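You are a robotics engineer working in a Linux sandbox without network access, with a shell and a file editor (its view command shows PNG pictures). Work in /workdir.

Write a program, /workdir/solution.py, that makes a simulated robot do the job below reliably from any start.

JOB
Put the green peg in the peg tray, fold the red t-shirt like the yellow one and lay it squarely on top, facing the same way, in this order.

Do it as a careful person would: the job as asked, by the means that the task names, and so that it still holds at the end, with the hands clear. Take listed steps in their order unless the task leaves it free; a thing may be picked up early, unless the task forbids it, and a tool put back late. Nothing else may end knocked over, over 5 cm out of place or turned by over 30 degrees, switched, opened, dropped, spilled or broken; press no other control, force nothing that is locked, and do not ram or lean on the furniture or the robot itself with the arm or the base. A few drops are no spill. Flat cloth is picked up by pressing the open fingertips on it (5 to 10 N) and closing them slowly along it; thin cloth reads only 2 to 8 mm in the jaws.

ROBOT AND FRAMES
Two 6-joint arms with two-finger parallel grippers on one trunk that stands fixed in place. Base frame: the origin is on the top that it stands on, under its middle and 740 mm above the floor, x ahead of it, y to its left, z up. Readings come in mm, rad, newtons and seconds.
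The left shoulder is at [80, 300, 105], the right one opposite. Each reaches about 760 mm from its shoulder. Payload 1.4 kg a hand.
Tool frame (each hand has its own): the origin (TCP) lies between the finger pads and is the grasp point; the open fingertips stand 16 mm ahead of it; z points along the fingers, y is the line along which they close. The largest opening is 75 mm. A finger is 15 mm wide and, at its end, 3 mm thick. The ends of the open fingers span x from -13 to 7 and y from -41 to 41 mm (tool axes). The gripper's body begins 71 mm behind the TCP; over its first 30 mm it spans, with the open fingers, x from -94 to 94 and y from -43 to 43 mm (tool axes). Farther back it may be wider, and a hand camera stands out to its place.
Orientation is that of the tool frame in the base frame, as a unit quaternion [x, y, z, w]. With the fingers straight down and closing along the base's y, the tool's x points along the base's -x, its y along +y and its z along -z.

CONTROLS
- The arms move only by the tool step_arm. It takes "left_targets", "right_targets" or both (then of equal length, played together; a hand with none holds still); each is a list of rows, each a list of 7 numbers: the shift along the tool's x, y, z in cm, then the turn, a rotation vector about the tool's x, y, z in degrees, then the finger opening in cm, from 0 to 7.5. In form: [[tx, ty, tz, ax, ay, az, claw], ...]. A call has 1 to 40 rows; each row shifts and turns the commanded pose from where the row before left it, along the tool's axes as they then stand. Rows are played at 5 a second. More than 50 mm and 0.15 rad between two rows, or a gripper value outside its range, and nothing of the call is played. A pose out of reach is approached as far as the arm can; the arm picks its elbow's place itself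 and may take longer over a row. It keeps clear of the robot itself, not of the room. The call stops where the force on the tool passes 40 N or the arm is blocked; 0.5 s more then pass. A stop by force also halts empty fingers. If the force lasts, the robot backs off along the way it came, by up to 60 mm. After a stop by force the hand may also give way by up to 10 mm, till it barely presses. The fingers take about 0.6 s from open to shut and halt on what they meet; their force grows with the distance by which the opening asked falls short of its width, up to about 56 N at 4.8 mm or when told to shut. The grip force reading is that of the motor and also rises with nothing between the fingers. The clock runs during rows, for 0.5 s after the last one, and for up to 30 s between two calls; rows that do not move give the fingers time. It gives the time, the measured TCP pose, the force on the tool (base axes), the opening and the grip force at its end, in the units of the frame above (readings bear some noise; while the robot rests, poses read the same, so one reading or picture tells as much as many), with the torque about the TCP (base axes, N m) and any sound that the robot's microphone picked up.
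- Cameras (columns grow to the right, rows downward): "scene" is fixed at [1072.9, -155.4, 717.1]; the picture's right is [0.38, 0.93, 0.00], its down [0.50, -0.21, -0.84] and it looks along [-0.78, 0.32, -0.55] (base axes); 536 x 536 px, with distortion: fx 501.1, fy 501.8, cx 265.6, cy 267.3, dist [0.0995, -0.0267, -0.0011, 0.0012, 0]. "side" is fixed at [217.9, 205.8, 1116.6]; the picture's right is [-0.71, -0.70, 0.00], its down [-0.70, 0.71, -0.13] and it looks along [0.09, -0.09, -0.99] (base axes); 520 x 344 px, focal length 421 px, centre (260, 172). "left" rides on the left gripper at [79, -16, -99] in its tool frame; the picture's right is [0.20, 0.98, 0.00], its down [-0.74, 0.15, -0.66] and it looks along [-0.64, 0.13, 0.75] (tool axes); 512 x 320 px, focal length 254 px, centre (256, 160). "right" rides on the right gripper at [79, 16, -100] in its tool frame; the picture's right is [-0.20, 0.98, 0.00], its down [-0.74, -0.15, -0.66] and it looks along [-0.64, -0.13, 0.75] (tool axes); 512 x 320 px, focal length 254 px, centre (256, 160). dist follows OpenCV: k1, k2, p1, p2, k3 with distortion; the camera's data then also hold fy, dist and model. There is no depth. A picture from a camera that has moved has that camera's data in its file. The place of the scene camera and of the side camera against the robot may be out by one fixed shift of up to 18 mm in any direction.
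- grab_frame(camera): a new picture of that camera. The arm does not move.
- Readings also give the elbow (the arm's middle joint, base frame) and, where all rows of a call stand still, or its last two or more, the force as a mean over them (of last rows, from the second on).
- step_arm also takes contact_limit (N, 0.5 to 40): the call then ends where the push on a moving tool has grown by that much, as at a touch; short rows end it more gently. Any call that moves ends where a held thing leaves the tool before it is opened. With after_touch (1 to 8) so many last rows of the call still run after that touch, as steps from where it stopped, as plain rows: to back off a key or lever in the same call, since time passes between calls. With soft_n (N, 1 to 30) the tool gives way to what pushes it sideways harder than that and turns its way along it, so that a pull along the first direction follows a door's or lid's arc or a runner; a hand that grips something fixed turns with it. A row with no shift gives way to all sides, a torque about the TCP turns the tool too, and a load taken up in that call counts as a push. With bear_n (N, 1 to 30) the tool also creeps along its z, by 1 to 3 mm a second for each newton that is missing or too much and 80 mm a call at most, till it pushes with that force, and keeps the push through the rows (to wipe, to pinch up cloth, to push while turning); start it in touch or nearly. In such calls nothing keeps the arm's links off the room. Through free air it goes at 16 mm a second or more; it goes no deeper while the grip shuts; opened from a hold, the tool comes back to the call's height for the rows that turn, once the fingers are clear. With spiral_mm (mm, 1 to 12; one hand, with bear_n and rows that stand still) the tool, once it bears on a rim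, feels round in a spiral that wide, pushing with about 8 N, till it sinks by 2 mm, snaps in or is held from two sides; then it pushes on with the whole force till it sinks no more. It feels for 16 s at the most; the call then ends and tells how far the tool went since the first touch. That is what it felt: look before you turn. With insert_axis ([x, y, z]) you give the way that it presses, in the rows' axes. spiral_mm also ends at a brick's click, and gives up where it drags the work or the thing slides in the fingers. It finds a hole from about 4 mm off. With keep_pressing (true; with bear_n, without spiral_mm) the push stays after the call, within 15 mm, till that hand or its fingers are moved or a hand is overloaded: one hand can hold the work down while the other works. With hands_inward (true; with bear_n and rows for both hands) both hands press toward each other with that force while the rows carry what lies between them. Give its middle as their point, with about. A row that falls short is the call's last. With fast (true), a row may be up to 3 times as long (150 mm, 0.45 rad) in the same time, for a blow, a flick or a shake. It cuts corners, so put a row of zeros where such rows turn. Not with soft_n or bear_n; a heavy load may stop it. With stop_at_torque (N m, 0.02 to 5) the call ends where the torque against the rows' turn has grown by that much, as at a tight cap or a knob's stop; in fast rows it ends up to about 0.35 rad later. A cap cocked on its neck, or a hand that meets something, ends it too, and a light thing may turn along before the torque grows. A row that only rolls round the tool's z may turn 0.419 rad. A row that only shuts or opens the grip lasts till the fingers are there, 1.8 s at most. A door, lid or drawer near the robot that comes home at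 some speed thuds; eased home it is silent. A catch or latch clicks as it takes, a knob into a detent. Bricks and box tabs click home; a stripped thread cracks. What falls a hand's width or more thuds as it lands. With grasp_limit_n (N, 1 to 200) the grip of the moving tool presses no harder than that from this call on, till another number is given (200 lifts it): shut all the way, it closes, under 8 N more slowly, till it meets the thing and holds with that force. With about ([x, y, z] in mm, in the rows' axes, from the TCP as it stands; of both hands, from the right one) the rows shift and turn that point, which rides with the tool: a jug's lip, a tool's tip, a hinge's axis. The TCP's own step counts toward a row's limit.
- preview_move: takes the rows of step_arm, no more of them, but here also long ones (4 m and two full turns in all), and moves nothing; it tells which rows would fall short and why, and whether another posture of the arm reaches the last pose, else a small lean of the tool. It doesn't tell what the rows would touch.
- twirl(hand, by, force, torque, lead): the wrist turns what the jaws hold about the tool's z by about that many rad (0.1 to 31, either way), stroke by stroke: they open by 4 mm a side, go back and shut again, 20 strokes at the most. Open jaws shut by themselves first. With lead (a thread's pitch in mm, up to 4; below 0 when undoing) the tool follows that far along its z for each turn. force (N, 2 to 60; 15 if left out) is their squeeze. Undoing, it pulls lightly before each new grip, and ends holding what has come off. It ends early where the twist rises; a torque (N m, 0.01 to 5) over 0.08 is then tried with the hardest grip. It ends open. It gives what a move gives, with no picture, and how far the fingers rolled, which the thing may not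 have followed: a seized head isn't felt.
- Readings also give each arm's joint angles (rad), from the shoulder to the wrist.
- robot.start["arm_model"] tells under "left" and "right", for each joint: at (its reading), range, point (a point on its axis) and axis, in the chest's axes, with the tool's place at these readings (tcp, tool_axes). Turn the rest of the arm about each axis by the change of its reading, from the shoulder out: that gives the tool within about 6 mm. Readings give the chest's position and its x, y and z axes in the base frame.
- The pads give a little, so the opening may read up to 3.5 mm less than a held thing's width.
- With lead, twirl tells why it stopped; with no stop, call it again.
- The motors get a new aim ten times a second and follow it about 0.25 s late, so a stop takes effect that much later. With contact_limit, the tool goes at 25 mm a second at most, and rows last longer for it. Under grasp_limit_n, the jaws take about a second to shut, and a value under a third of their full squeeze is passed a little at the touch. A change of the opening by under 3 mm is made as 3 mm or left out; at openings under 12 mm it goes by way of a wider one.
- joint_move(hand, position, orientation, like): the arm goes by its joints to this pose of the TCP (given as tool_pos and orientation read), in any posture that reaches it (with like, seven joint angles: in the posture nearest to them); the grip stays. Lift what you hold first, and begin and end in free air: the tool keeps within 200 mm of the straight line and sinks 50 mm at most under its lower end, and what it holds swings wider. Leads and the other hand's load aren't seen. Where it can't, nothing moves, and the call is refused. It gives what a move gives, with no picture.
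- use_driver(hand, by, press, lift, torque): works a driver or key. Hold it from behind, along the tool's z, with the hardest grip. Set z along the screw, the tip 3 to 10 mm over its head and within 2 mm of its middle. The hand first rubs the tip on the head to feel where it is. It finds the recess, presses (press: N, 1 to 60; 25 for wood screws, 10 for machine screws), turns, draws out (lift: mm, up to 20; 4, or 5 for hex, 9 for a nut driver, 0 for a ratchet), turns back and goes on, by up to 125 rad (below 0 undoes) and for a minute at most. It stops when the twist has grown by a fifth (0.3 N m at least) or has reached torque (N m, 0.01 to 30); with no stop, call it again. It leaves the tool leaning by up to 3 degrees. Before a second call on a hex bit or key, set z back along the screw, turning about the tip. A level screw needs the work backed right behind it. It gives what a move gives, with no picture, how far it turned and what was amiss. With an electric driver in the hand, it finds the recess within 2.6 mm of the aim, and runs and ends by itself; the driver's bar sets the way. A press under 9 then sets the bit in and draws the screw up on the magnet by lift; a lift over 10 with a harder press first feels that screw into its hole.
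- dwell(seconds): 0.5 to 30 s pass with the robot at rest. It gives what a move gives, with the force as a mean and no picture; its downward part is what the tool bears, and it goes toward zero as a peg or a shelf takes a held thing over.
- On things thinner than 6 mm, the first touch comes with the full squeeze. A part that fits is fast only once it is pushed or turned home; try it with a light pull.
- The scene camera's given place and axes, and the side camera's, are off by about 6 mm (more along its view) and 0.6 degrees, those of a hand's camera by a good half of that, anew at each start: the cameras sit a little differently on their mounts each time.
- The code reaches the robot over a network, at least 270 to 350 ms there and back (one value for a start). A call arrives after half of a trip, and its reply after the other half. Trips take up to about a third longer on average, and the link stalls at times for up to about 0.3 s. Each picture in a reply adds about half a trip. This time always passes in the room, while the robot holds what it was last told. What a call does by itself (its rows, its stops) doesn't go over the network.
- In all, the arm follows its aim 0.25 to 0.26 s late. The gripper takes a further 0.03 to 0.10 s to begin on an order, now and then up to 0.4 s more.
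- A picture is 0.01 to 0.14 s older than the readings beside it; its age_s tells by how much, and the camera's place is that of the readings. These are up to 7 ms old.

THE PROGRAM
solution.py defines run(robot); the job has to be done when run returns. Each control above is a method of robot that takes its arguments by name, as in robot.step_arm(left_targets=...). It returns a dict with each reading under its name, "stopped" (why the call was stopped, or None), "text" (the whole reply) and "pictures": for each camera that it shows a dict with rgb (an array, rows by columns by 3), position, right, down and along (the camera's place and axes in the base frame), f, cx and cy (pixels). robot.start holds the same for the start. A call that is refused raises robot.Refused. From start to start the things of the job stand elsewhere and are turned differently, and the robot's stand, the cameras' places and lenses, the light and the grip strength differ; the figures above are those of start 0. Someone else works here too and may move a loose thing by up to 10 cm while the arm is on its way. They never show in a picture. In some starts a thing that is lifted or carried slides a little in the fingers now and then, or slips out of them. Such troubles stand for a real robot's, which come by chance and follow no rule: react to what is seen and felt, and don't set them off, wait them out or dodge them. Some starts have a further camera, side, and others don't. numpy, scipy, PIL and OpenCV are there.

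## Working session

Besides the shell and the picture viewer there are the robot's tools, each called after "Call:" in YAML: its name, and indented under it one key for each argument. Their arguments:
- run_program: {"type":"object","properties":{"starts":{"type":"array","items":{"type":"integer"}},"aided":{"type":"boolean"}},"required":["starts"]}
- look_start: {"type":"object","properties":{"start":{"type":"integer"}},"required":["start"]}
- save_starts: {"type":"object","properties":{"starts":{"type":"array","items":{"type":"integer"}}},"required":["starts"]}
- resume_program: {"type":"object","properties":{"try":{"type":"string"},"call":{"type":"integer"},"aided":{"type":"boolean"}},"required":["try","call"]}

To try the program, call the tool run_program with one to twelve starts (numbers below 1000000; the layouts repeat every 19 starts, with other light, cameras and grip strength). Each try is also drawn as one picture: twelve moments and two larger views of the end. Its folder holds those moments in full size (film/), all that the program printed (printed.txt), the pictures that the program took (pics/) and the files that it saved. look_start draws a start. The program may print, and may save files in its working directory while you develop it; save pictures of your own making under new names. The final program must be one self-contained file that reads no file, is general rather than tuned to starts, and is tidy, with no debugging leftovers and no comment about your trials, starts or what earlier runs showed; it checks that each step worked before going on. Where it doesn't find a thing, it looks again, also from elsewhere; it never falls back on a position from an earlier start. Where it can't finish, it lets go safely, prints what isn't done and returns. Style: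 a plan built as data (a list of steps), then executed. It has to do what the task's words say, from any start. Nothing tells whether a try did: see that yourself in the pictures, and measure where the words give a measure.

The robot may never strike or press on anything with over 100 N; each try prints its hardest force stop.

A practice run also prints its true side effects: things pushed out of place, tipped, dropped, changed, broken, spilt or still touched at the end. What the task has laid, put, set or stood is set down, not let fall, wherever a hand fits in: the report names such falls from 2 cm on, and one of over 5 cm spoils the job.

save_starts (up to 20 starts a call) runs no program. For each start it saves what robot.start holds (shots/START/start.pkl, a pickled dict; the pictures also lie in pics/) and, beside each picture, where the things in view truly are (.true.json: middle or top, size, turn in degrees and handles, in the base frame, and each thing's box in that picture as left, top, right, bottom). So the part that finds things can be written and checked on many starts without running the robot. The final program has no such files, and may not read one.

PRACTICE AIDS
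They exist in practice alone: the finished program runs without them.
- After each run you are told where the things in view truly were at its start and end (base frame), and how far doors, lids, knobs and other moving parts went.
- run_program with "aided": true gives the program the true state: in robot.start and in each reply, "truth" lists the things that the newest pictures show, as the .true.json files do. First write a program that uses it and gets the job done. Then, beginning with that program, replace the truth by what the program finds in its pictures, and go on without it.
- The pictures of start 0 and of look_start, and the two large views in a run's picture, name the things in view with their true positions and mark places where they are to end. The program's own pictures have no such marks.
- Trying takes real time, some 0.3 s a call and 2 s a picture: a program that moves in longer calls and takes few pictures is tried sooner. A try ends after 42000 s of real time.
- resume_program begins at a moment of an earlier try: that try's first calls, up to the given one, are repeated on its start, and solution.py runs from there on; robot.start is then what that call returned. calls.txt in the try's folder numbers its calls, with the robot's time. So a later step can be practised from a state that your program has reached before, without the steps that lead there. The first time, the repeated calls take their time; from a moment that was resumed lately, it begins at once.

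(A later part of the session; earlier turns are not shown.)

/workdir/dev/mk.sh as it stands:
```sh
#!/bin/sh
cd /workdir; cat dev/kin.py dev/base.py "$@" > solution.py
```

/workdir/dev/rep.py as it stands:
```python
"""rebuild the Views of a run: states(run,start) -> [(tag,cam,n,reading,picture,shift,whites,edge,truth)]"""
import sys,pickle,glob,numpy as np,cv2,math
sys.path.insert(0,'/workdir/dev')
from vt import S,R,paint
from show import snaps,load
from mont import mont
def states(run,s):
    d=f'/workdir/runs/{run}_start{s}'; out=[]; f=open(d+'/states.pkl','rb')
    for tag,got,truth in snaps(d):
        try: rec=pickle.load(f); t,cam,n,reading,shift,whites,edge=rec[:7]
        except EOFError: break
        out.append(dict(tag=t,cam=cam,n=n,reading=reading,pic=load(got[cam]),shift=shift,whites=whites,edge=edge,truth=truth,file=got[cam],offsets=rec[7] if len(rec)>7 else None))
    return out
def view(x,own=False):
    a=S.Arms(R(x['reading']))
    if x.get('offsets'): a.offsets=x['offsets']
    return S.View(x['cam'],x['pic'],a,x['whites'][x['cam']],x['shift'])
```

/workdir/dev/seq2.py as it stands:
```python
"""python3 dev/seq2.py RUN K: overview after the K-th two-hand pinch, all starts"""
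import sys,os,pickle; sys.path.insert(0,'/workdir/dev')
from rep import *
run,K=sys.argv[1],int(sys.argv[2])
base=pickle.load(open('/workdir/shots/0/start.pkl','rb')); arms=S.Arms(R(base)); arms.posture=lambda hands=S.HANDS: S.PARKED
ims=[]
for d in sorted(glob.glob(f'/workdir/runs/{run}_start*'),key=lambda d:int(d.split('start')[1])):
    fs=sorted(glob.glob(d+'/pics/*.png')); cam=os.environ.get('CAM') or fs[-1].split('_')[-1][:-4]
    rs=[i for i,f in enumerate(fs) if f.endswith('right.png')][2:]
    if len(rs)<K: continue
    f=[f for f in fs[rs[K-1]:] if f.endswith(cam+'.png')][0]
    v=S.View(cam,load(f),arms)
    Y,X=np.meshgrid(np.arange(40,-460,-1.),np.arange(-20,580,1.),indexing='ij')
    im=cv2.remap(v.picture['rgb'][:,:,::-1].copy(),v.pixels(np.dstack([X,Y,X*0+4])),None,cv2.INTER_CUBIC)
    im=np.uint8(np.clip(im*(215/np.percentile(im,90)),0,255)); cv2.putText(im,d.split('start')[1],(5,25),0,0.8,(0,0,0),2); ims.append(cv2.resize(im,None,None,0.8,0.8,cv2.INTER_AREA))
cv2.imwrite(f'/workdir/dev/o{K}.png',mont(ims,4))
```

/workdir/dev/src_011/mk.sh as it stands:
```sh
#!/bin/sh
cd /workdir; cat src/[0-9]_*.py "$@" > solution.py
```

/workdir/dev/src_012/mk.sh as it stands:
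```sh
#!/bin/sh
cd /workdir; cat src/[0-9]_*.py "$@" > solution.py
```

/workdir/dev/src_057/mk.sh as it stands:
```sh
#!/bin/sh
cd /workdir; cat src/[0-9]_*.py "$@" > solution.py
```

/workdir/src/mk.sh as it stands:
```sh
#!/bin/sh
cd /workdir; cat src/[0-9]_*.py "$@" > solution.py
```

Call:
run_program:
  starts: [18,37,588,1918,1937,2070,2089,2108,3,5,9,17]
  aided: true

```text
start 18: the program ran to its end; ended at 75 s after 33 calls; force stops 0; side effects: none; picture: runs/061_start18/film.png
truly, at the start (base frame, mm): green peg middle [191.0, 6.0, 8.0], turned -164.0 degrees; peg tray top [427.0, 518.0, 5.0], turned 10.0 degrees; red t-shirt middle [399.0, 123.0, 26.0], its own corners (two of the hem, then the upper outer ends) [[398.0, 142.0, 1.0], [359.0, 88.0, 1.0], [335.0, 54.0, 5.0], [439.0, 211.0, 1.0]], the middle of its top edge [294.0, 77.0, 1.0], 24% lying open; folded yellow t-shirt middle [565.0, 259.0, 31.0], turned 47.0 degrees; folded blue t-shirt middle [564.0, 255.0, 10.0], turned 45.0 degrees; peg tray middle [427.0, 518.0, 15.0], turned 10.0 degrees; blue peg middle [428.0, 541.0, 13.0], turned 13.0 degrees
truly, at the end (base frame, mm): green peg middle [424.0, 508.0, 13.0], turned -171.0 degrees; peg tray top [427.0, 518.0, 5.0], turned 10.0 degrees; red t-shirt middle [296.0, 4.0, 5.0], its own corners (two of the hem, then the upper outer ends) [[516.0, 109.0, 4.0], [427.0, -150.0, -82.0], [277.0, -137.0, 29.0], [260.0, 192.0, 1.0]], the middle of its top edge [124.0, -3.0, 2.0], 69% lying open; blue peg middle [428.0, 541.0, 13.0], turned 13.0 degrees; peg tray middle [427.0, 518.0, 15.0], turned 10.0 degrees
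Done.

start 37: the program ran to its end; ended at 75 s after 34 calls; force stops 0; side effects: none; picture: runs/061_start37/film.png
truly, at the start (base frame, mm): green peg middle [191.0, 6.0, 8.0], turned -164.0 degrees; peg tray top [427.0, 518.0, 5.0], turned 10.0 degrees; red t-shirt middle [399.0, 123.0, 26.0], its own corners (two of the hem, then the upper outer ends) [[398.0, 142.0, 1.0], [359.0, 88.0, 1.0], [335.0, 54.0, 5.0], [439.0, 211.0, 1.0]], the middle of its top edge [294.0, 77.0, 1.0], 24% lying open; folded yellow t-shirt middle [565.0, 259.0, 31.0], turned 47.0 degrees; folded blue t-shirt middle [564.0, 255.0, 10.0], turned 45.0 degrees; peg tray middle [427.0, 518.0, 15.0], turned 10.0 degrees; blue peg middle [428.0, 541.0, 13.0], turned 13.0 degrees
truly, at the end (base frame, mm): green peg middle [423.0, 508.0, 13.0], turned -171.0 degrees; peg tray top [427.0, 518.0, 5.0], turned 10.0 degrees; red t-shirt middle [291.0, -5.0, 4.0], its own corners (two of the hem, then the upper outer ends) [[507.0, 104.0, 4.0], [418.0, -147.0, -87.0], [280.0, -147.0, 21.0], [257.0, 185.0, 5.0]], the middle of its top edge [125.0, -2.0, 2.0], 68% lying open; blue peg middle [428.0, 541.0, 13.0], turned 13.0 degrees; peg tray middle [427.0, 518.0, 15.0], turned 10.0 degrees
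Done.

start 588: the program ran to its end; ended at 76 s after 33 calls; force stops 0; side effects: none; picture: runs/061_start588/film.png
truly, at the start (base frame, mm): green peg middle [191.0, 6.0, 8.0], turned -164.0 degrees; peg tray top [427.0, 518.0, 5.0], turned 10.0 degrees; red t-shirt middle [399.0, 123.0, 26.0], its own corners (two of the hem, then the upper outer ends) [[398.0, 142.0, 1.0], [359.0, 88.0, 1.0], [335.0, 54.0, 5.0], [439.0, 211.0, 1.0]], the middle of its top edge [294.0, 77.0, 1.0], 24% lying open; folded yellow t-shirt middle [565.0, 259.0, 31.0], turned 47.0 degrees; folded blue t-shirt middle [564.0, 255.0, 10.0], turned 45.0 degrees; peg tray middle [427.0, 518.0, 15.0], turned 10.0 degrees; blue peg middle [428.0, 541.0, 13.0], turned 13.0 degrees
truly, at the end (base frame, mm): green peg middle [425.0, 506.0, 13.0], turned -170.0 degrees; peg tray top [427.0, 518.0, 5.0], turned 10.0 degrees; red t-shirt middle [304.0, 2.0, 4.0], its own corners (two of the hem, then the upper outer ends) [[518.0, 113.0, 7.0], [441.0, -138.0, -90.0], [281.0, -149.0, 26.0], [260.0, 191.0, 3.0]], the middle of its top edge [123.0, 9.0, 1.0], 69% lying open; blue peg middle [428.0, 541.0, 13.0], turned 13.0 degrees; peg tray middle [427.0, 518.0, 15.0], turned 10.0 degrees
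Done.

start 1918: the program ran to its end; ended at 76 s after 33 calls; force stops 0; side effects: none; picture: runs/061_start1918/film.png
truly, at the start (base frame, mm): green peg middle [191.0, 6.0, 8.0], turned -164.0 degrees; peg tray top [427.0, 518.0, 5.0], turned 10.0 degrees; red t-shirt middle [399.0, 123.0, 26.0], its own corners (two of the hem, then the upper outer ends) [[398.0, 142.0, 1.0], [359.0, 88.0, 1.0], [335.0, 54.0, 5.0], [439.0, 211.0, 1.0]], the middle of its top edge [294.0, 77.0, 1.0], 24% lying open; folded yellow t-shirt middle [565.0, 259.0, 31.0], turned 47.0 degrees; folded blue t-shirt middle [564.0, 255.0, 10.0], turned 45.0 degrees; peg tray middle [427.0, 518.0, 15.0], turned 10.0 degrees; blue peg middle [428.0, 541.0, 13.0], turned 13.0 degrees
truly, at the end (base frame, mm): green peg middle [429.0, 496.0, 13.0], turned -174.0 degrees; peg tray top [427.0, 517.0, 5.0], turned 10.0 degrees; red t-shirt middle [299.0, 4.0, 5.0], its own corners (two of the hem, then the upper outer ends) [[518.0, 105.0, 12.0], [441.0, -140.0, -81.0], [266.0, -150.0, 22.0], [263.0, 189.0, 6.0]], the middle of its top edge [126.0, 5.0, 2.0], 69% lying open; blue peg middle [428.0, 540.0, 13.0], turned 13.0 degrees; peg tray middle [427.0, 517.0, 15.0], turned 10.0 degrees
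Done.

start 1937: the program ran to its end; ended at 79 s after 34 calls; force stops 0; side effects: none; picture: runs/061_start1937/film.png
truly, at the start (base frame, mm): green peg middle [191.0, 6.0, 8.0], turned -164.0 degrees; peg tray top [427.0, 518.0, 5.0], turned 10.0 degrees; red t-shirt middle [399.0, 123.0, 26.0], its own corners (two of the hem, then the upper outer ends) [[398.0, 142.0, 1.0], [359.0, 88.0, 1.0], [335.0, 54.0, 5.0], [439.0, 211.0, 1.0]], the middle of its top edge [294.0, 77.0, 1.0], 24% lying open; folded yellow t-shirt middle [565.0, 259.0, 31.0], turned 47.0 degrees; folded blue t-shirt middle [564.0, 255.0, 10.0], turned 45.0 degrees; peg tray middle [427.0, 518.0, 15.0], turned 10.0 degrees; blue peg middle [428.0, 541.0, 13.0], turned 13.0 degrees
truly, at the end (base frame, mm): green peg middle [424.0, 512.0, 13.0], turned -170.0 degrees; peg tray top [427.0, 518.0, 5.0], turned 10.0 degrees; red t-shirt middle [281.0, 0.0, 6.0], its own corners (two of the hem, then the upper outer ends) [[505.0, 94.0, 5.0], [414.0, -165.0, -68.0], [239.0, -147.0, 13.0], [251.0, 192.0, 2.0]], the middle of its top edge [108.0, -1.0, 4.0], 68% lying open; blue peg middle [428.0, 541.0, 13.0], turned 13.0 degrees; peg tray middle [427.0, 518.0, 15.0], turned 10.0 degrees
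Done.

start 2070: the program ran to its end; ended at 75 s after 32 calls; force stops 0; side effects: none; picture: runs/061_start2070/film.png
truly, at the start (base frame, mm): green peg middle [191.0, 6.0, 8.0], turned -164.0 degrees; peg tray top [427.0, 518.0, 5.0], turned 10.0 degrees; red t-shirt middle [399.0, 123.0, 26.0], its own corners (two of the hem, then the upper outer ends) [[398.0, 142.0, 1.0], [359.0, 88.0, 1.0], [335.0, 54.0, 5.0], [439.0, 211.0, 1.0]], the middle of its top edge [294.0, 77.0, 1.0], 24% lying open; folded yellow t-shirt middle [565.0, 259.0, 31.0], turned 47.0 degrees; folded blue t-shirt middle [564.0, 255.0, 10.0], turned 45.0 degrees; peg tray middle [427.0, 518.0, 15.0], turned 10.0 degrees; blue peg middle [428.0, 541.0, 13.0], turned 13.0 degrees
truly, at the end (base frame, mm): green peg middle [425.0, 512.0, 13.0], turned -174.0 degrees; peg tray top [427.0, 518.0, 5.0], turned 10.0 degrees; red t-shirt middle [299.0, 8.0, 6.0], its own corners (two of the hem, then the upper outer ends) [[514.0, 105.0, 4.0], [427.0, -147.0, -75.0], [288.0, -127.0, 28.0], [260.0, 190.0, 4.0]], the middle of its top edge [117.0, 10.0, 2.0], 65% lying open; blue peg middle [428.0, 541.0, 13.0], turned 13.0 degrees; peg tray middle [427.0, 518.0, 15.0], turned 10.0 degrees
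Done.

start 2089: the program ran to its end; ended at 77 s after 34 calls; force stops 0; side effects: none; picture: runs/061_start2089/film.png
truly, at the start (base frame, mm): green peg middle [191.0, 6.0, 8.0], turned -164.0 degrees; peg tray top [427.0, 518.0, 5.0], turned 10.0 degrees; red t-shirt middle [399.0, 123.0, 26.0], its own corners (two of the hem, then the upper outer ends) [[398.0, 142.0, 1.0], [359.0, 88.0, 1.0], [335.0, 54.0, 5.0], [439.0, 211.0, 1.0]], the middle of its top edge [294.0, 77.0, 1.0], 24% lying open; folded yellow t-shirt middle [565.0, 259.0, 31.0], turned 47.0 degrees; folded blue t-shirt middle [564.0, 255.0, 10.0], turned 45.0 degrees; peg tray middle [427.0, 518.0, 15.0], turned 10.0 degrees; blue peg middle [428.0, 541.0, 13.0], turned 13.0 degrees
truly, at the end (base frame, mm): green peg middle [425.0, 512.0, 13.0], turned -170.0 degrees; peg tray top [427.0, 518.0, 5.0], turned 10.0 degrees; red t-shirt middle [302.0, -1.0, 5.0], its own corners (two of the hem, then the upper outer ends) [[519.0, 106.0, 11.0], [445.0, -134.0, -82.0], [256.0, -165.0, 12.0], [270.0, 186.0, 2.0]], the middle of its top edge [122.0, 7.0, 2.0], 68% lying open; blue peg middle [428.0, 543.0, 13.0], turned 12.0 degrees; peg tray middle [427.0, 518.0, 15.0], turned 10.0 degrees
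Done.

start 2108: the program ran to its end; ended at 108 s after 48 calls; force stops 0; side effects: none; picture: runs/061_start2108/film.png
truly, at the start (base frame, mm): green peg middle [191.0, 6.0, 8.0], turned -164.0 degrees; peg tray top [427.0, 518.0, 5.0], turned 10.0 degrees; red t-shirt middle [399.0, 123.0, 26.0], its own corners (two of the hem, then the upper outer ends) [[398.0, 142.0, 1.0], [359.0, 88.0, 1.0], [335.0, 54.0, 5.0], [439.0, 211.0, 1.0]], the middle of its top edge [294.0, 77.0, 1.0], 24% lying open; folded yellow t-shirt middle [565.0, 259.0, 31.0], turned 47.0 degrees; folded blue t-shirt middle [564.0, 255.0, 10.0], turned 45.0 degrees; peg tray middle [427.0, 518.0, 15.0], turned 10.0 degrees; blue peg middle [428.0, 541.0, 13.0], turned 13.0 degrees
truly, at the end (base frame, mm): green peg middle [425.0, 513.0, 13.0], turned -164.0 degrees; peg tray top [427.0, 518.0, 5.0], turned 10.0 degrees; red t-shirt middle [294.0, 3.0, 5.0], its own corners (two of the hem, then the upper outer ends) [[515.0, 103.0, 3.0], [423.0, -153.0, -83.0], [274.0, -138.0, 21.0], [258.0, 188.0, 4.0]], the middle of its top edge [121.0, 0.0, 2.0], 67% lying open; blue peg middle [428.0, 541.0, 13.0], turned 13.0 degrees; peg tray middle [427.0, 518.0, 15.0], turned 10.0 degrees
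Done.

start 3: the program ran to its end; ended at 78 s after 34 calls; force stops 0; side effects: none; picture: runs/061_start3/film.png
truly, at the start (base frame, mm): green peg middle [315.0, -24.0, 8.0], turned 12.0 degrees; peg tray top [390.0, 568.0, 5.0], turned 9.0 degrees; red t-shirt middle [294.0, 173.0, 26.0], its own corners (two of the hem, then the upper outer ends) [[281.0, 187.0, 1.0], [284.0, 121.0, 1.0], [287.0, 78.0, 5.0], [270.0, 269.0, 1.0]], the middle of its top edge [241.0, 71.0, 1.0], 24% lying open; peg tray middle [390.0, 568.0, 15.0], turned 9.0 degrees; folded yellow t-shirt middle [660.0, 421.0, 31.0], turned 41.0 degrees; folded blue t-shirt middle [661.0, 420.0, 10.0], turned 39.0 degrees; blue peg middle [391.0, 590.0, 13.0], turned 12.0 degrees
truly, at the end (base frame, mm): green peg middle [386.0, 560.0, 13.0], turned 2.0 degrees; peg tray top [390.0, 568.0, 5.0], turned 9.0 degrees; red t-shirt middle [308.0, 50.0, 3.0], its own corners (two of the hem, then the upper outer ends) [[521.0, 167.0, 5.0], [452.0, -73.0, -100.0], [285.0, -121.0, 11.0], [259.0, 229.0, 1.0]], the middle of its top edge [116.0, 57.0, 3.0], 70% lying open; blue peg middle [391.0, 591.0, 13.0], turned 11.0 degrees; peg tray middle [390.0, 568.0, 15.0], turned 9.0 degrees
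Done.

start 5: the program ran to its end; ended at 76 s after 33 calls; force stops 0; side effects: none; picture: runs/061_start5/film.png
truly, at the start (base frame, mm): green peg middle [181.0, -95.0, 8.0], turned 174.0 degrees; peg tray top [321.0, 423.0, 5.0], turned 76.0 degrees; red t-shirt middle [230.0, 71.0, 26.0], its own corners (two of the hem, then the upper outer ends) [[219.0, 87.0, 1.0], [213.0, 20.0, 1.0], [210.0, -22.0, 5.0], [219.0, 169.0, 1.0]], the middle of its top edge [163.0, -23.0, 1.0], 24% lying open; folded yellow t-shirt middle [541.0, 309.0, 31.0], turned 52.0 degrees; folded blue t-shirt middle [536.0, 304.0, 10.0], turned 50.0 degrees; peg tray middle [321.0, 423.0, 15.0], turned 76.0 degrees; blue peg middle [301.0, 433.0, 13.0], turned 79.0 degrees
truly, at the end (base frame, mm): green peg middle [337.0, 416.0, 13.0], turned -104.0 degrees; peg tray top [321.0, 423.0, 5.0], turned 76.0 degrees; red t-shirt middle [261.0, 28.0, 5.0], its own corners (two of the hem, then the upper outer ends) [[488.0, 99.0, 12.0], [400.0, -115.0, -59.0], [228.0, -117.0, 21.0], [244.0, 216.0, 1.0]], the middle of its top edge [90.0, 39.0, 2.0], 67% lying open; blue peg middle [301.0, 433.0, 13.0], turned 79.0 degrees; peg tray middle [321.0, 423.0, 15.0], turned 76.0 degrees
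Done.

start 9: the program ran to its end; ended at 77 s after 34 calls; force stops 0; side effects: none; picture: runs/061_start9/film.png
truly, at the start (base frame, mm): green peg middle [317.0, -69.0, 8.0], turned -4.0 degrees; peg tray top [485.0, 485.0, 5.0], turned 32.0 degrees; red t-shirt middle [353.0, 203.0, 26.0], its own corners (two of the hem, then the upper outer ends) [[342.0, 218.0, 1.0], [336.0, 152.0, 1.0], [334.0, 110.0, 5.0], [341.0, 301.0, 1.0]], the middle of its top edge [287.0, 109.0, 1.0], 24% lying open; peg tray middle [485.0, 485.0, 15.0], turned 32.0 degrees; blue peg middle [477.0, 506.0, 13.0], turned 35.0 degrees; folded yellow t-shirt middle [676.0, 366.0, 31.0], turned 45.0 degrees; folded blue t-shirt middle [675.0, 363.0, 10.0], turned 43.0 degrees
truly, at the end (base frame, mm): green peg middle [487.0, 471.0, 13.0], turned 34.0 degrees; peg tray top [484.0, 486.0, 5.0], turned 32.0 degrees; red t-shirt middle [334.0, 25.0, 4.0], its own corners (two of the hem, then the upper outer ends) [[551.0, 136.0, 12.0], [482.0, -107.0, -65.0], [249.0, -177.0, 17.0], [295.0, 219.0, 1.0]], the middle of its top edge [142.0, 41.0, 2.0], 77% lying open; blue peg middle [477.0, 507.0, 13.0], turned 35.0 degrees; peg tray middle [484.0, 486.0, 15.0], turned 32.0 degrees
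Done.

start 17: the program ran to its end; ended at 109 s after 56 calls; force stops 0; side effects: wj pile was pushed out of place; picture: runs/061_start17/film.png
truly, at the start (base frame, mm): green peg middle [59.0, -107.0, 8.0], turned -159.0 degrees; peg tray top [349.0, 372.0, 5.0], turned 13.0 degrees; red t-shirt middle [205.0, -17.0, 26.0], its own corners (two of the hem, then the upper outer ends) [[191.0, -5.0, 1.0], [202.0, -70.0, 1.0], [210.0, -112.0, 5.0], [169.0, 75.0, 1.0]], the middle of its top edge [164.0, -125.0, 1.0], 24% lying open; peg tray middle [349.0, 372.0, 15.0], turned 13.0 degrees; blue peg middle [349.0, 394.0, 13.0], turned 16.0 degrees; folded yellow t-shirt middle [477.0, 170.0, 31.0], turned 39.0 degrees; folded blue t-shirt middle [479.0, 170.0, 10.0], turned 36.0 degrees
truly, at the end (base frame, mm): green peg middle [339.0, 363.0, 13.0], turned -166.0 degrees; peg tray top [349.0, 372.0, 5.0], turned 13.0 degrees; red t-shirt middle [329.0, 11.0, 2.0], its own corners (two of the hem, then the upper outer ends) [[544.0, 136.0, 11.0], [489.0, -105.0, -85.0], [246.0, -200.0, 12.0], [288.0, 203.0, 4.0]], the middle of its top edge [132.0, 21.0, 20.0], 77% lying open; blue peg middle [349.0, 394.0, 13.0], turned 16.0 degrees; peg tray middle [349.0, 372.0, 15.0], turned 13.0 degrees
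Done.
```

```bash
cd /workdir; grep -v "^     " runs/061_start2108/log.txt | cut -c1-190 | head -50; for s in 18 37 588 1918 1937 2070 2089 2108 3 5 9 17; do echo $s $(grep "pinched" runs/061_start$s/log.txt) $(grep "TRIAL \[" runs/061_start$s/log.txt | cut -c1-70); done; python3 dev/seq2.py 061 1
```

```text
[5.7s real 13] put_peg rows 24  
   wrist left [2.  0.2 2.6]
   wrist right [ 1.7 -1.9  1.2]
[13.3s real 32] put_peg rows 28  
   truth [[382, -181, 1], [316, -192, 1], [275, -199, 5], [460, -161, 1]] neck [262, -153, 1] open 0.24 top 73.0
   blind side -1.078
   blind scene -1.038
   truth [[382, -181, 1], [316, -192, 1], [275, -199, 5], [460, -161, 1]] neck [262, -153, 1] open 0.24 top 73.0
   box ('brown', 'blue', 'green') Box(centre=array([670.,  56.,  30.]), angle=np.float64(-0.6173238698946477), size=(150.0, 85.0))
   pile [ 584. -226.   39.] 94 true [([583, -216, 31], 92.0), ([579, -218, 10], 90.0)]
   done? put_peg False
== put_peg call 7
   box ['green'] Box(centre=array([ 138., -146.,   12.]), angle=np.float64(-0.5080803361893249), size=(100.0, 18.0))
[20.9s real 53] put_peg rows 20  
   again ['green'] None
   SETBACK act the green thing is not where it was
[23.3s real 59] put_peg rows 5  
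[27.8s real 68] put_peg rows 18  
[31.4s real 77] put_peg rows 14  
[35.0s real 85] put_peg rows 11  
[38.1s real 94] put_peg rows 9  
[43.3s real 107] put_peg rows 19  
   truth [[382, -181, 1], [316, -192, 1], [275, -199, 5], [460, -161, 1]] neck [262, -153, 1] open 0.24 top 73.0
   box ('brown', 'blue', 'green') Box(centre=array([670.,  56.,  30.]), angle=np.float64(-0.6086851745296764), size=(150.0, 85.0))
   pile [ 584. -226.   39.] 94 true [([583, -216, 31], 92.0), ([579, -218, 10], 90.0)]
   done? put_peg False
== put_peg call 20
   box ['green'] Box(centre=array([120., -62.,  12.]), angle=np.float64(-0.5733275165801572), size=(100.0, 18.0))
[49.9s real 126] put_peg rows 20  
   again ['green'] (array([ 0., 20.,  0.]), 0)
[52.2s real 133] put_peg rows 4  
[53.4s real 135] put_peg rows 2  
   again ['green'] (array([-2.,  2.,  0.]), 0)
[57.8s real 149] put_peg rows 4  
[62.5s real 171] put_peg rows 19  
   again ('brown', 'blue') (array([-9.,  5.,  0.]), 0)
[64.8s real 182] put_peg rows 4  
[66.2s real 189] put_peg rows 3  
[67.4s real 194] put_peg rows 2  
[70.2s real 203] put_peg rows 8  
[73.4s real 211] put_peg rows 12  
   truth [[382, -181, 1], [316, -192, 1], [275, -199, 5], [460, -161, 1]] neck [262, -153, 1] open 0.24 top 73.0
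   box ('brown', 'blue', 'green') Box(centre=array([666.,  76.,  30.]), angle=np.float64(-0.6133236687792945), size=(150.0, 85.0))
   pile [ 580. -206.   39.] 94 true [([583, -216, 31], 92.0), ([579, -218, 10], 90.0)]
   done? put_peg True
   pile [ 580. -206.   39.] 94 true [([583, -216, 31], 92.0), ([579, -218, 10], 90.0)]
   done? make_room True
   done? open_heap False
== open_heap call 34
[81.8s real 254] open_heap rows 31  
18 pinched [4.1, 6.2] deeper [0, 0] TRIAL [([315, -47, 9], 5.8), ([83, -105, 10], 3.6)] hem [[442, -288, 4
37 pinched [4.6, 5.5] deeper [0, 0] TRIAL [([308, -51, 9], 4.6), ([87, -108, 12], 4.1)] hem [[432, -285, 4
588 pinched [5.0, 5.0] deeper [0, 0] TRIAL [([315, -52, 7], 4.6), ([81, -106, 11], 4.3)] hem [[445, -288, 1
1918 pinched [5.1, 5.1] deeper [0, 0] TRIAL [([323, -48, 9], 4.8), ([82, -100, 10], 4.8)] hem [[438, -293, 1
1937 pinched [5.2, 6.3] deeper [0, 0] TRIAL [([311, -48, 9], 5.8), ([93, -103, 16], 4.0)] hem [[424, -291, 5
2070 pinched [3.1, 5.1] deeper [0, 0] TRIAL [([321, -48, 10], 4.7), ([91, -98, 13], 3.1)] hem [[438, -289, 4
2089 pinched [6.0, 4.8] deeper [0, 0] TRIAL [([319, -55, 7], 4.8), ([86, -106, 11], 4.0)] hem [[441, -293, 1
2108 pinched [4.9, 5.7] deeper [0, 0] TRIAL [([318, -48, 8], 4.6), ([96, -100, 13], 3.4)] hem [[438, -292, 3
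3 pinched [5.0, 4.3] deeper [0, 0] TRIAL [([363, -22, 10], 4.0), ([113, -82, 7], 4.3)] hem [[486, -250, 5
5 pinched [4.8, 5.3] deeper [0, 0] TRIAL [([345, -23, 9], 4.2), ([100, -70, 13], 3.9)] hem [[414, -276, 1
9 pinched [3.1, 4.8] deeper [0, 0] TRIAL [([357, -46, 11], 4.2), ([115, -95, 9], 2.7)] hem [[486, -293, 1
17 pinched [2.7, 5.3] deeper [0, 0] TRIAL [([353, -51, 12], 4.6), ([103, -111, 11], 2.7)] hem [[481, -288,
```

View /workdir/dev/o1.png

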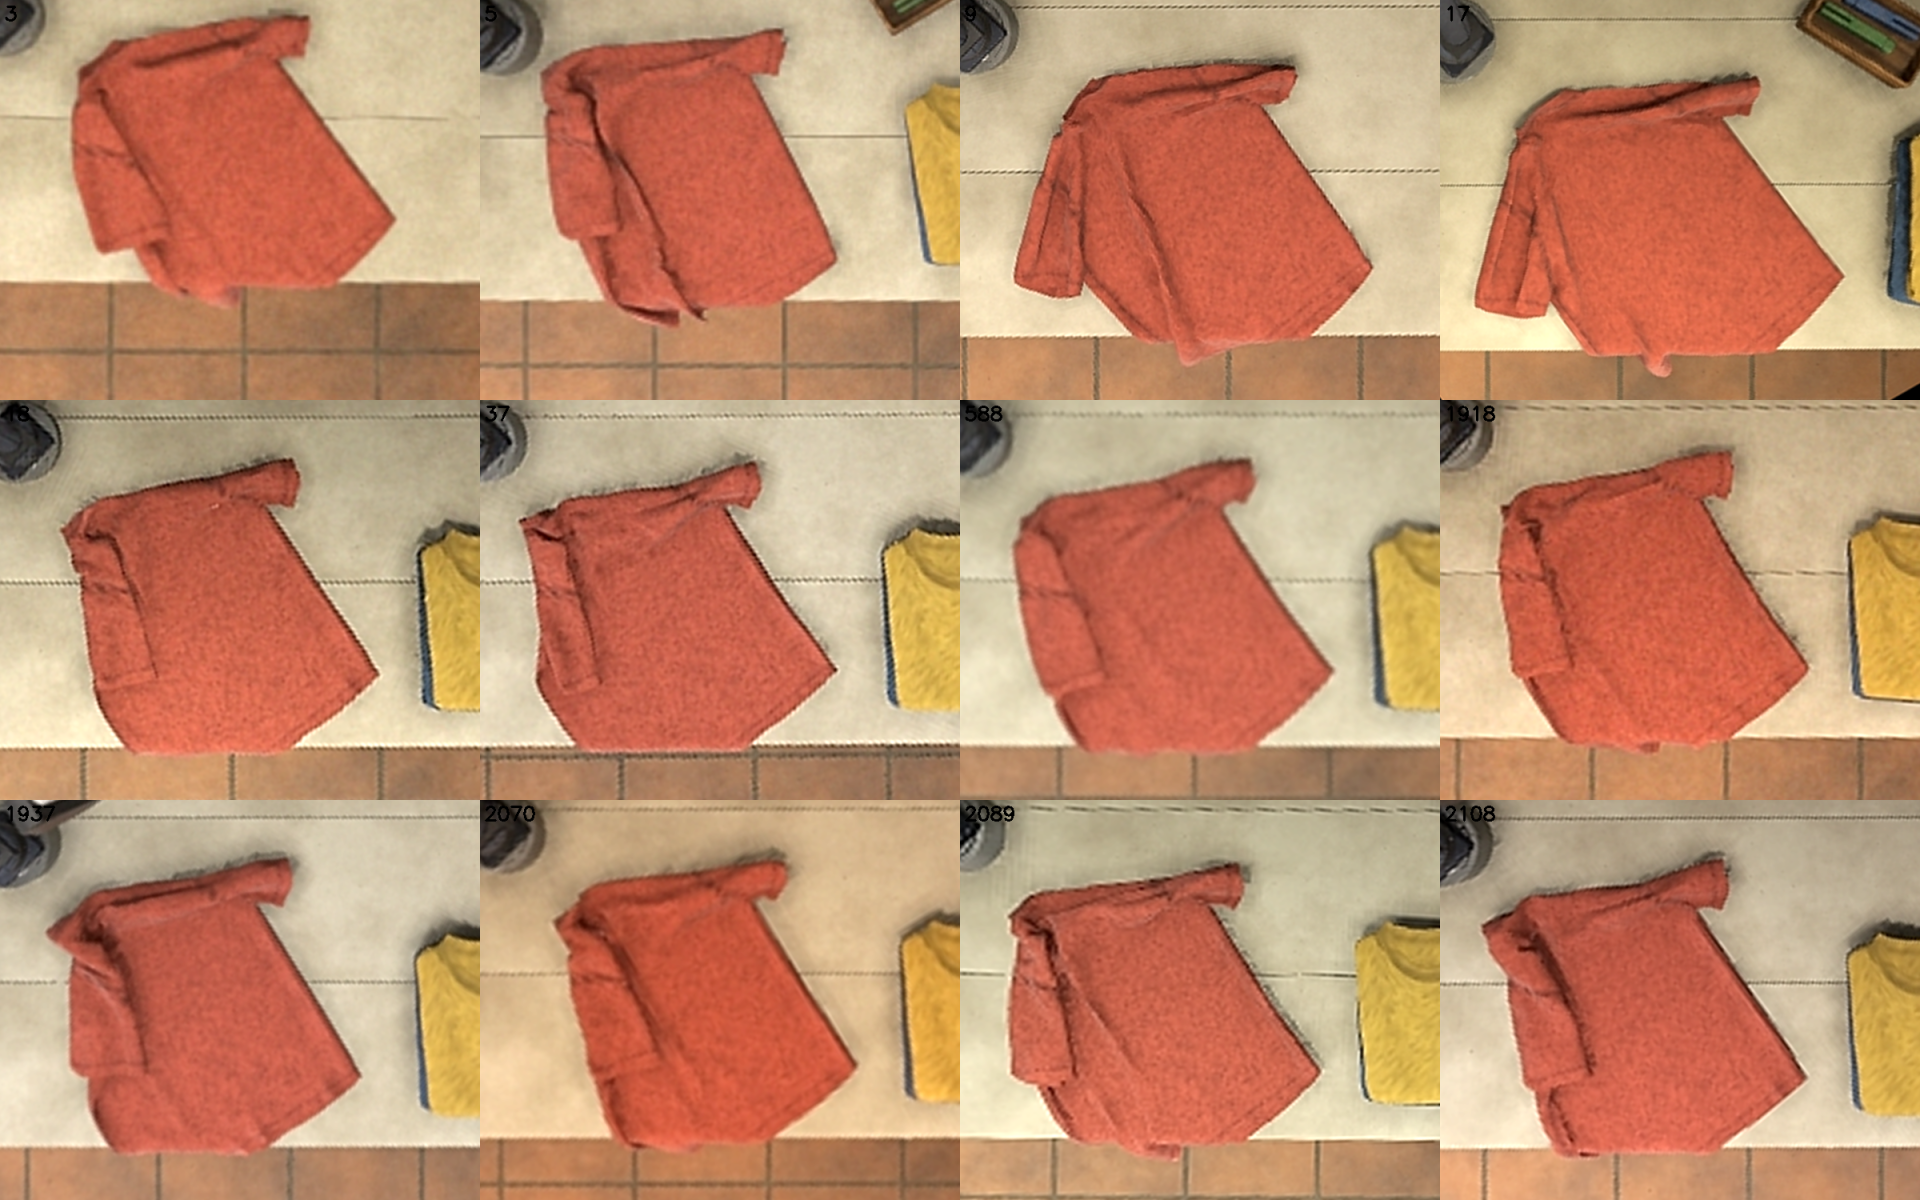

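```bash
cd /workdir; src/mk.sh src/run.py; cp solution.py dev/solution_062.py; rm -rf dev/src_062; cp -r src dev/src_062; python3 -m py_compile solution.py && diff solution.py dev/solution_057.py; tail -8 solution.py; grep -n "open(\|truth\|pickle\|import os" solution.py
```

```text
1151,1154c1151
<         """Lift the heap by its far ends, let it hang past the table's edge and draw it back over that edge.
< 
<         The left hand keeps to the flank of its end, so that it takes no second fold with it.
<         """
---
>         """Lift the heap by its far ends, let it hang past the table's edge and draw it back over that edge."""
1160d1156
<         flank = crossing(outline, ends[1] - 18 * line, left_of(line))
1162c1158
<                    "left": Pinch(flank - 10 * left_of(line) + UP, left_of(line), 55, -10 * line)}
---
>                    "left": Pinch(ends[1] - 18 * line + UP, left_of(line), 55, -10 * line)}
        trouble = "an earlier step failed" if step.needs in undone else work_at(job, step)
        if trouble:
            undone[step.act] = "Not done: %s (%s)." % (step.words, trouble)
    print("\n".join(undone.values()) or "Done.")


def run(robot):
    execute(Job(robot))
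1147:    def heap_is_open(self):
```

Call:
run_program:
  starts: [599,600,601,602,603,604,605,606,607,608,609,610]

```text
start 599: the program ran to its end; ended at 297 s after 126 calls; force stops 0; side effects: none; picture: runs/062_start599/film.png
truly, at the start (base frame, mm): green peg middle [196.0, -209.0, 8.0], turned 64.0 degrees; peg tray top [485.0, 513.0, 5.0], turned 62.0 degrees; red t-shirt middle [347.0, 131.0, 26.0], its own corners (two of the hem, then the upper outer ends) [[336.0, 147.0, 1.0], [332.0, 80.0, 1.0], [330.0, 38.0, 5.0], [334.0, 229.0, 1.0]], the middle of its top edge [283.0, 36.0, 1.0], 24% lying open; folded yellow t-shirt middle [562.0, 252.0, 31.0], turned 49.0 degrees; folded blue t-shirt middle [558.0, 249.0, 10.0], turned 47.0 degrees; peg tray middle [485.0, 513.0, 15.0], turned 62.0 degrees; blue peg middle [468.0, 528.0, 13.0], turned 65.0 degrees
truly, at the end (base frame, mm): green peg middle [499.0, 500.0, 13.0], turned -117.0 degrees; peg tray top [486.0, 513.0, 5.0], turned 63.0 degrees; red t-shirt middle [564.0, 253.0, 53.0], its own corners (two of the hem, then the upper outer ends) [[494.0, 312.0, 43.0], [528.0, 336.0, 43.0], [519.0, 237.0, 51.0], [555.0, 318.0, 42.0]], the middle of its top edge [475.0, 321.0, 43.0], 27% lying open; blue peg middle [469.0, 528.0, 13.0], turned 66.0 degrees; peg tray middle [486.0, 513.0, 15.0], turned 63.0 degrees
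Done.

start 600: the program ran to its end; ended at 274 s after 128 calls; force stops 0; side effects: none; picture: runs/062_start600/film.png
truly, at the start (base frame, mm): green peg middle [171.0, 18.0, 8.0], turned -142.0 degrees; peg tray top [388.0, 495.0, 5.0], turned 28.0 degrees; red t-shirt middle [348.0, 209.0, 26.0], its own corners (two of the hem, then the upper outer ends) [[343.0, 227.0, 1.0], [314.0, 167.0, 1.0], [296.0, 129.0, 5.0], [373.0, 304.0, 1.0]], the middle of its top edge [252.0, 145.0, 1.0], 24% lying open; peg tray middle [388.0, 495.0, 15.0], turned 28.0 degrees; blue peg middle [382.0, 516.0, 13.0], turned 31.0 degrees; folded yellow t-shirt middle [666.0, 438.0, 31.0], turned 51.0 degrees; folded blue t-shirt middle [661.0, 433.0, 10.0], turned 49.0 degrees
truly, at the end (base frame, mm): green peg middle [385.0, 485.0, 13.0], turned 30.0 degrees; peg tray top [388.0, 495.0, 5.0], turned 28.0 degrees; red t-shirt middle [642.0, 442.0, 54.0], its own corners (two of the hem, then the upper outer ends) [[560.0, 482.0, 43.0], [566.0, 498.0, 43.0], [598.0, 413.0, 58.0], [647.0, 485.0, 42.0]], the middle of its top edge [542.0, 495.0, 45.0], 28% lying open; blue peg middle [381.0, 517.0, 13.0], turned 30.0 degrees; peg tray middle [388.0, 495.0, 15.0], turned 28.0 degrees
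Done.

start 601: the program ran to its end; ended at 261 s after 117 calls; force stops 0; side effects: none; picture: runs/062_start601/film.png
truly, at the start (base frame, mm): green peg middle [165.0, 81.0, 8.0], turned -24.0 degrees; peg tray top [386.0, 547.0, 5.0], turned 71.0 degrees; red t-shirt middle [341.0, 133.0, 26.0], its own corners (two of the hem, then the upper outer ends) [[329.0, 149.0, 1.0], [327.0, 82.0, 1.0], [326.0, 40.0, 5.0], [324.0, 231.0, 1.0]], the middle of its top edge [279.0, 36.0, 1.0], 24% lying open; folded yellow t-shirt middle [608.0, 310.0, 31.0], turned 43.0 degrees; folded blue t-shirt middle [608.0, 308.0, 10.0], turned 41.0 degrees; peg tray middle [386.0, 547.0, 15.0], turned 71.0 degrees; blue peg middle [367.0, 559.0, 13.0], turned 74.0 degrees
truly, at the end (base frame, mm): green peg middle [390.0, 547.0, 13.0], turned 72.0 degrees; peg tray top [386.0, 547.0, 5.0], turned 71.0 degrees; red t-shirt middle [603.0, 311.0, 53.0], its own corners (two of the hem, then the upper outer ends) [[514.0, 366.0, 43.0], [540.0, 378.0, 43.0], [572.0, 291.0, 52.0], [600.0, 365.0, 42.0]], the middle of its top edge [516.0, 373.0, 51.0], 27% lying open; blue peg middle [367.0, 559.0, 13.0], turned 74.0 degrees; peg tray middle [386.0, 547.0, 15.0], turned 71.0 degrees
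Done.

start 602: the program ran to its end; ended at 256 s after 108 calls; force stops 0; side effects: none; picture: runs/062_start602/film.png
truly, at the start (base frame, mm): green peg middle [273.0, -64.0, 8.0], turned 25.0 degrees; peg tray top [355.0, 448.0, 5.0], turned 84.0 degrees; red t-shirt middle [330.0, 196.0, 26.0], its own corners (two of the hem, then the upper outer ends) [[318.0, 211.0, 1.0], [320.0, 144.0, 1.0], [323.0, 102.0, 5.0], [306.0, 292.0, 1.0]], the middle of its top edge [276.0, 95.0, 1.0], 24% lying open; folded yellow t-shirt middle [559.0, 319.0, 31.0], turned 43.0 degrees; peg tray middle [355.0, 448.0, 15.0], turned 84.0 degrees; folded blue t-shirt middle [559.0, 318.0, 10.0], turned 41.0 degrees; blue peg middle [334.0, 455.0, 13.0], turned 87.0 degrees
truly, at the end (base frame, mm): green peg middle [369.0, 441.0, 13.0], turned 83.0 degrees; peg tray top [355.0, 448.0, 5.0], turned 84.0 degrees; red t-shirt middle [562.0, 305.0, 54.0], its own corners (two of the hem, then the upper outer ends) [[500.0, 364.0, 43.0], [501.0, 390.0, 43.0], [526.0, 295.0, 58.0], [578.0, 355.0, 43.0]], the middle of its top edge [481.0, 377.0, 47.0], 27% lying open; blue peg middle [334.0, 455.0, 13.0], turned 87.0 degrees; peg tray middle [355.0, 448.0, 15.0], turned 84.0 degrees
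Done.

start 603: the program ran to its end; ended at 273 s after 122 calls; force stops 0; side effects: none; picture: runs/062_start603/film.png
truly, at the start (base frame, mm): green peg middle [156.0, -32.0, 8.0], turned -65.0 degrees; peg tray top [375.0, 478.0, 5.0], turned 38.0 degrees; red t-shirt middle [390.0, 152.0, 26.0], its own corners (two of the hem, then the upper outer ends) [[387.0, 170.0, 1.0], [355.0, 111.0, 1.0], [336.0, 74.0, 5.0], [419.0, 246.0, 1.0]], the middle of its top edge [293.0, 91.0, 1.0], 24% lying open; peg tray middle [375.0, 478.0, 15.0], turned 38.0 degrees; blue peg middle [365.0, 498.0, 13.0], turned 41.0 degrees; folded yellow t-shirt middle [643.0, 351.0, 31.0], turned 48.0 degrees; folded blue t-shirt middle [640.0, 348.0, 10.0], turned 45.0 degrees
truly, at the end (base frame, mm): green peg middle [382.0, 464.0, 13.0], turned 40.0 degrees; peg tray top [375.0, 478.0, 5.0], turned 38.0 degrees; red t-shirt middle [628.0, 337.0, 53.0], its own corners (two of the hem, then the upper outer ends) [[530.0, 378.0, 43.0], [576.0, 405.0, 45.0], [568.0, 324.0, 52.0], [641.0, 368.0, 42.0]], the middle of its top edge [544.0, 412.0, 46.0], 28% lying open; blue peg middle [365.0, 498.0, 13.0], turned 41.0 degrees; peg tray middle [375.0, 478.0, 15.0], turned 38.0 degrees
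Done.

start 604: the program ran to its end; ended at 290 s after 129 calls; force stops 0; side effects: none; picture: runs/062_start604/film.png
truly, at the start (base frame, mm): green peg middle [247.0, -120.0, 8.0], turned -99.0 degrees; peg tray top [412.0, 441.0, 5.0], turned 23.0 degrees; red t-shirt middle [297.0, 48.0, 26.0], its own corners (two of the hem, then the upper outer ends) [[283.0, 61.0, 1.0], [293.0, -5.0, 1.0], [300.0, -47.0, 5.0], [264.0, 141.0, 1.0]], the middle of its top edge [255.0, -58.0, 1.0], 24% lying open; peg tray middle [412.0, 441.0, 15.0], turned 23.0 degrees; folded yellow t-shirt middle [557.0, 251.0, 31.0], turned 50.0 degrees; blue peg middle [408.0, 463.0, 13.0], turned 26.0 degrees; folded blue t-shirt middle [552.0, 247.0, 10.0], turned 48.0 degrees
truly, at the end (base frame, mm): green peg middle [415.0, 428.0, 13.0], turned 22.0 degrees; peg tray top [412.0, 441.0, 5.0], turned 23.0 degrees; red t-shirt middle [559.0, 254.0, 52.0], its own corners (two of the hem, then the upper outer ends) [[489.0, 326.0, 43.0], [508.0, 353.0, 43.0], [542.0, 237.0, 51.0], [571.0, 304.0, 42.0]], the middle of its top edge [476.0, 321.0, 55.0], 27% lying open; blue peg middle [408.0, 463.0, 13.0], turned 26.0 degrees; peg tray middle [412.0, 441.0, 15.0], turned 23.0 degrees
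Done.

start 605: the program ran to its end; ended at 260 s after 111 calls; force stops 0; side effects: none; picture: runs/062_start605/film.png
truly, at the start (base frame, mm): green peg middle [233.0, -151.0, 8.0], turned -134.0 degrees; peg tray top [401.0, 396.0, 5.0], turned 48.0 degrees; red t-shirt middle [354.0, 79.0, 26.0], its own corners (two of the hem, then the upper outer ends) [[345.0, 96.0, 1.0], [333.0, 30.0, 1.0], [326.0, -12.0, 5.0], [353.0, 178.0, 1.0]], the middle of its top edge [279.0, -8.0, 1.0], 24% lying open; peg tray middle [401.0, 396.0, 15.0], turned 48.0 degrees; blue peg middle [388.0, 415.0, 13.0], turned 51.0 degrees; folded yellow t-shirt middle [578.0, 270.0, 31.0], turned 44.0 degrees; folded blue t-shirt middle [578.0, 267.0, 10.0], turned 42.0 degrees
truly, at the end (base frame, mm): green peg middle [404.0, 386.0, 13.0], turned 49.0 degrees; peg tray top [401.0, 396.0, 5.0], turned 48.0 degrees; red t-shirt middle [569.0, 259.0, 53.0], its own corners (two of the hem, then the upper outer ends) [[495.0, 316.0, 43.0], [531.0, 352.0, 43.0], [523.0, 255.0, 51.0], [570.0, 303.0, 49.0]], the middle of its top edge [493.0, 345.0, 47.0], 28% lying open; blue peg middle [388.0, 415.0, 13.0], turned 51.0 degrees; peg tray middle [401.0, 396.0, 15.0], turned 48.0 degrees
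Done.

start 606: the program ran to its end; ended at 289 s after 136 calls; force stops 0; side effects: none; picture: runs/062_start606/film.png
truly, at the start (base frame, mm): green peg middle [59.0, -107.0, 8.0], turned -159.0 degrees; peg tray top [349.0, 372.0, 5.0], turned 13.0 degrees; red t-shirt middle [205.0, -17.0, 26.0], its own corners (two of the hem, then the upper outer ends) [[191.0, -5.0, 1.0], [202.0, -70.0, 1.0], [210.0, -112.0, 5.0], [169.0, 75.0, 1.0]], the middle of its top edge [164.0, -125.0, 1.0], 24% lying open; peg tray middle [349.0, 372.0, 15.0], turned 13.0 degrees; blue peg middle [349.0, 394.0, 13.0], turned 16.0 degrees; folded yellow t-shirt middle [477.0, 170.0, 31.0], turned 39.0 degrees; folded blue t-shirt middle [479.0, 170.0, 10.0], turned 36.0 degrees
truly, at the end (base frame, mm): green peg middle [345.0, 365.0, 13.0], turned -172.0 degrees; peg tray top [349.0, 372.0, 5.0], turned 13.0 degrees; red t-shirt middle [466.0, 150.0, 53.0], its own corners (two of the hem, then the upper outer ends) [[411.0, 207.0, 43.0], [425.0, 229.0, 43.0], [444.0, 123.0, 56.0], [473.0, 208.0, 43.0]], the middle of its top edge [380.0, 232.0, 43.0], 28% lying open; blue peg middle [349.0, 394.0, 13.0], turned 16.0 degrees; peg tray middle [349.0, 372.0, 15.0], turned 13.0 degrees; seedling pot middle [346.0, 841.0, 43.0], turned -45.0 degrees
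Done.

start 607: the program ran to its end; ended at 256 s after 108 calls; force stops 0; side effects: none; picture: runs/062_start607/film.png
truly, at the start (base frame, mm): green peg middle [191.0, 6.0, 8.0], turned -164.0 degrees; peg tray top [427.0, 518.0, 5.0], turned 10.0 degrees; red t-shirt middle [399.0, 123.0, 26.0], its own corners (two of the hem, then the upper outer ends) [[398.0, 142.0, 1.0], [359.0, 88.0, 1.0], [335.0, 54.0, 5.0], [439.0, 211.0, 1.0]], the middle of its top edge [294.0, 77.0, 1.0], 24% lying open; folded yellow t-shirt middle [565.0, 259.0, 31.0], turned 47.0 degrees; folded blue t-shirt middle [564.0, 255.0, 10.0], turned 45.0 degrees; peg tray middle [427.0, 518.0, 15.0], turned 10.0 degrees; blue peg middle [428.0, 541.0, 13.0], turned 13.0 degrees
truly, at the end (base frame, mm): green peg middle [426.0, 501.0, 13.0], turned -170.0 degrees; peg tray top [427.0, 518.0, 5.0], turned 10.0 degrees; red t-shirt middle [561.0, 250.0, 53.0], its own corners (two of the hem, then the upper outer ends) [[513.0, 322.0, 43.0], [527.0, 331.0, 43.0], [544.0, 231.0, 51.0], [578.0, 322.0, 45.0]], the middle of its top edge [472.0, 327.0, 43.0], 28% lying open; blue peg middle [428.0, 541.0, 13.0], turned 13.0 degrees; peg tray middle [427.0, 518.0, 15.0], turned 10.0 degrees
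Done.

start 608: the program ran to its end; ended at 267 s after 116 calls; force stops 0; side effects: none; picture: runs/062_start608/film.png
truly, at the start (base frame, mm): green peg middle [252.0, -82.0, 8.0], turned 65.0 degrees; peg tray top [421.0, 533.0, 5.0], turned 42.0 degrees; red t-shirt middle [318.0, 105.0, 26.0], its own corners (two of the hem, then the upper outer ends) [[306.0, 119.0, 1.0], [310.0, 52.0, 1.0], [313.0, 10.0, 5.0], [293.0, 200.0, 1.0]], the middle of its top edge [266.0, 2.0, 1.0], 24% lying open; folded yellow t-shirt middle [606.0, 292.0, 31.0], turned 46.0 degrees; folded blue t-shirt middle [605.0, 289.0, 10.0], turned 43.0 degrees; peg tray middle [421.0, 533.0, 15.0], turned 42.0 degrees; blue peg middle [410.0, 552.0, 13.0], turned 45.0 degrees
truly, at the end (base frame, mm): green peg middle [430.0, 519.0, 13.0], turned -137.0 degrees; peg tray top [421.0, 533.0, 5.0], turned 42.0 degrees; red t-shirt middle [590.0, 277.0, 53.0], its own corners (two of the hem, then the upper outer ends) [[511.0, 320.0, 43.0], [534.0, 335.0, 43.0], [543.0, 253.0, 54.0], [573.0, 325.0, 44.0]], the middle of its top edge [508.0, 368.0, 43.0], 28% lying open; blue peg middle [410.0, 552.0, 13.0], turned 45.0 degrees; peg tray middle [421.0, 533.0, 15.0], turned 42.0 degrees
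Done.

start 609: the program ran to its end; ended at 301 s after 128 calls; force stops 0; side effects: none; picture: runs/062_start609/film.png
truly, at the start (base frame, mm): green peg middle [206.0, -194.0, 8.0], turned 13.0 degrees; peg tray top [354.0, 400.0, 5.0], turned 45.0 degrees; red t-shirt middle [334.0, 126.0, 26.0], its own corners (two of the hem, then the upper outer ends) [[331.0, 145.0, 1.0], [298.0, 87.0, 1.0], [278.0, 50.0, 5.0], [365.0, 220.0, 1.0]], the middle of its top edge [235.0, 68.0, 1.0], 24% lying open; peg tray middle [354.0, 400.0, 15.0], turned 45.0 degrees; blue peg middle [342.0, 420.0, 13.0], turned 48.0 degrees; folded yellow t-shirt middle [573.0, 264.0, 31.0], turned 41.0 degrees; folded blue t-shirt middle [575.0, 263.0, 10.0], turned 38.0 degrees
truly, at the end (base frame, mm): green peg middle [356.0, 394.0, 13.0], turned -132.0 degrees; peg tray top [354.0, 400.0, 5.0], turned 45.0 degrees; red t-shirt middle [577.0, 262.0, 53.0], its own corners (two of the hem, then the upper outer ends) [[498.0, 319.0, 43.0], [531.0, 340.0, 43.0], [524.0, 263.0, 52.0], [592.0, 309.0, 43.0]], the middle of its top edge [492.0, 336.0, 46.0], 27% lying open; blue peg middle [342.0, 420.0, 13.0], turned 48.0 degrees; peg tray middle [354.0, 400.0, 15.0], turned 45.0 degrees
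Done.

start 610: the program ran to its end; ended at 280 s after 125 calls; force stops 0; side effects: none; picture: runs/062_start610/film.png
truly, at the start (base frame, mm): green peg middle [263.0, -172.0, 8.0], turned -179.0 degrees; peg tray top [401.0, 439.0, 5.0], turned 61.0 degrees; red t-shirt middle [369.0, 138.0, 26.0], its own corners (two of the hem, then the upper outer ends) [[369.0, 157.0, 1.0], [328.0, 104.0, 1.0], [302.0, 70.0, 5.0], [414.0, 226.0, 1.0]], the middle of its top edge [262.0, 95.0, 1.0], 24% lying open; peg tray middle [401.0, 439.0, 15.0], turned 61.0 degrees; blue peg middle [384.0, 454.0, 13.0], turned 64.0 degrees; folded yellow t-shirt middle [663.0, 351.0, 31.0], turned 50.0 degrees; folded blue t-shirt middle [658.0, 347.0, 10.0], turned 47.0 degrees
truly, at the end (base frame, mm): green peg middle [407.0, 436.0, 13.0], turned 64.0 degrees; peg tray top [401.0, 439.0, 5.0], turned 61.0 degrees; red t-shirt middle [658.0, 347.0, 53.0], its own corners (two of the hem, then the upper outer ends) [[569.0, 400.0, 43.0], [595.0, 413.0, 43.0], [641.0, 331.0, 58.0], [664.0, 386.0, 45.0]], the middle of its top edge [565.0, 411.0, 49.0], 28% lying open; blue peg middle [384.0, 454.0, 13.0], turned 64.0 degrees; peg tray middle [401.0, 439.0, 15.0], turned 61.0 degrees
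Done.
```

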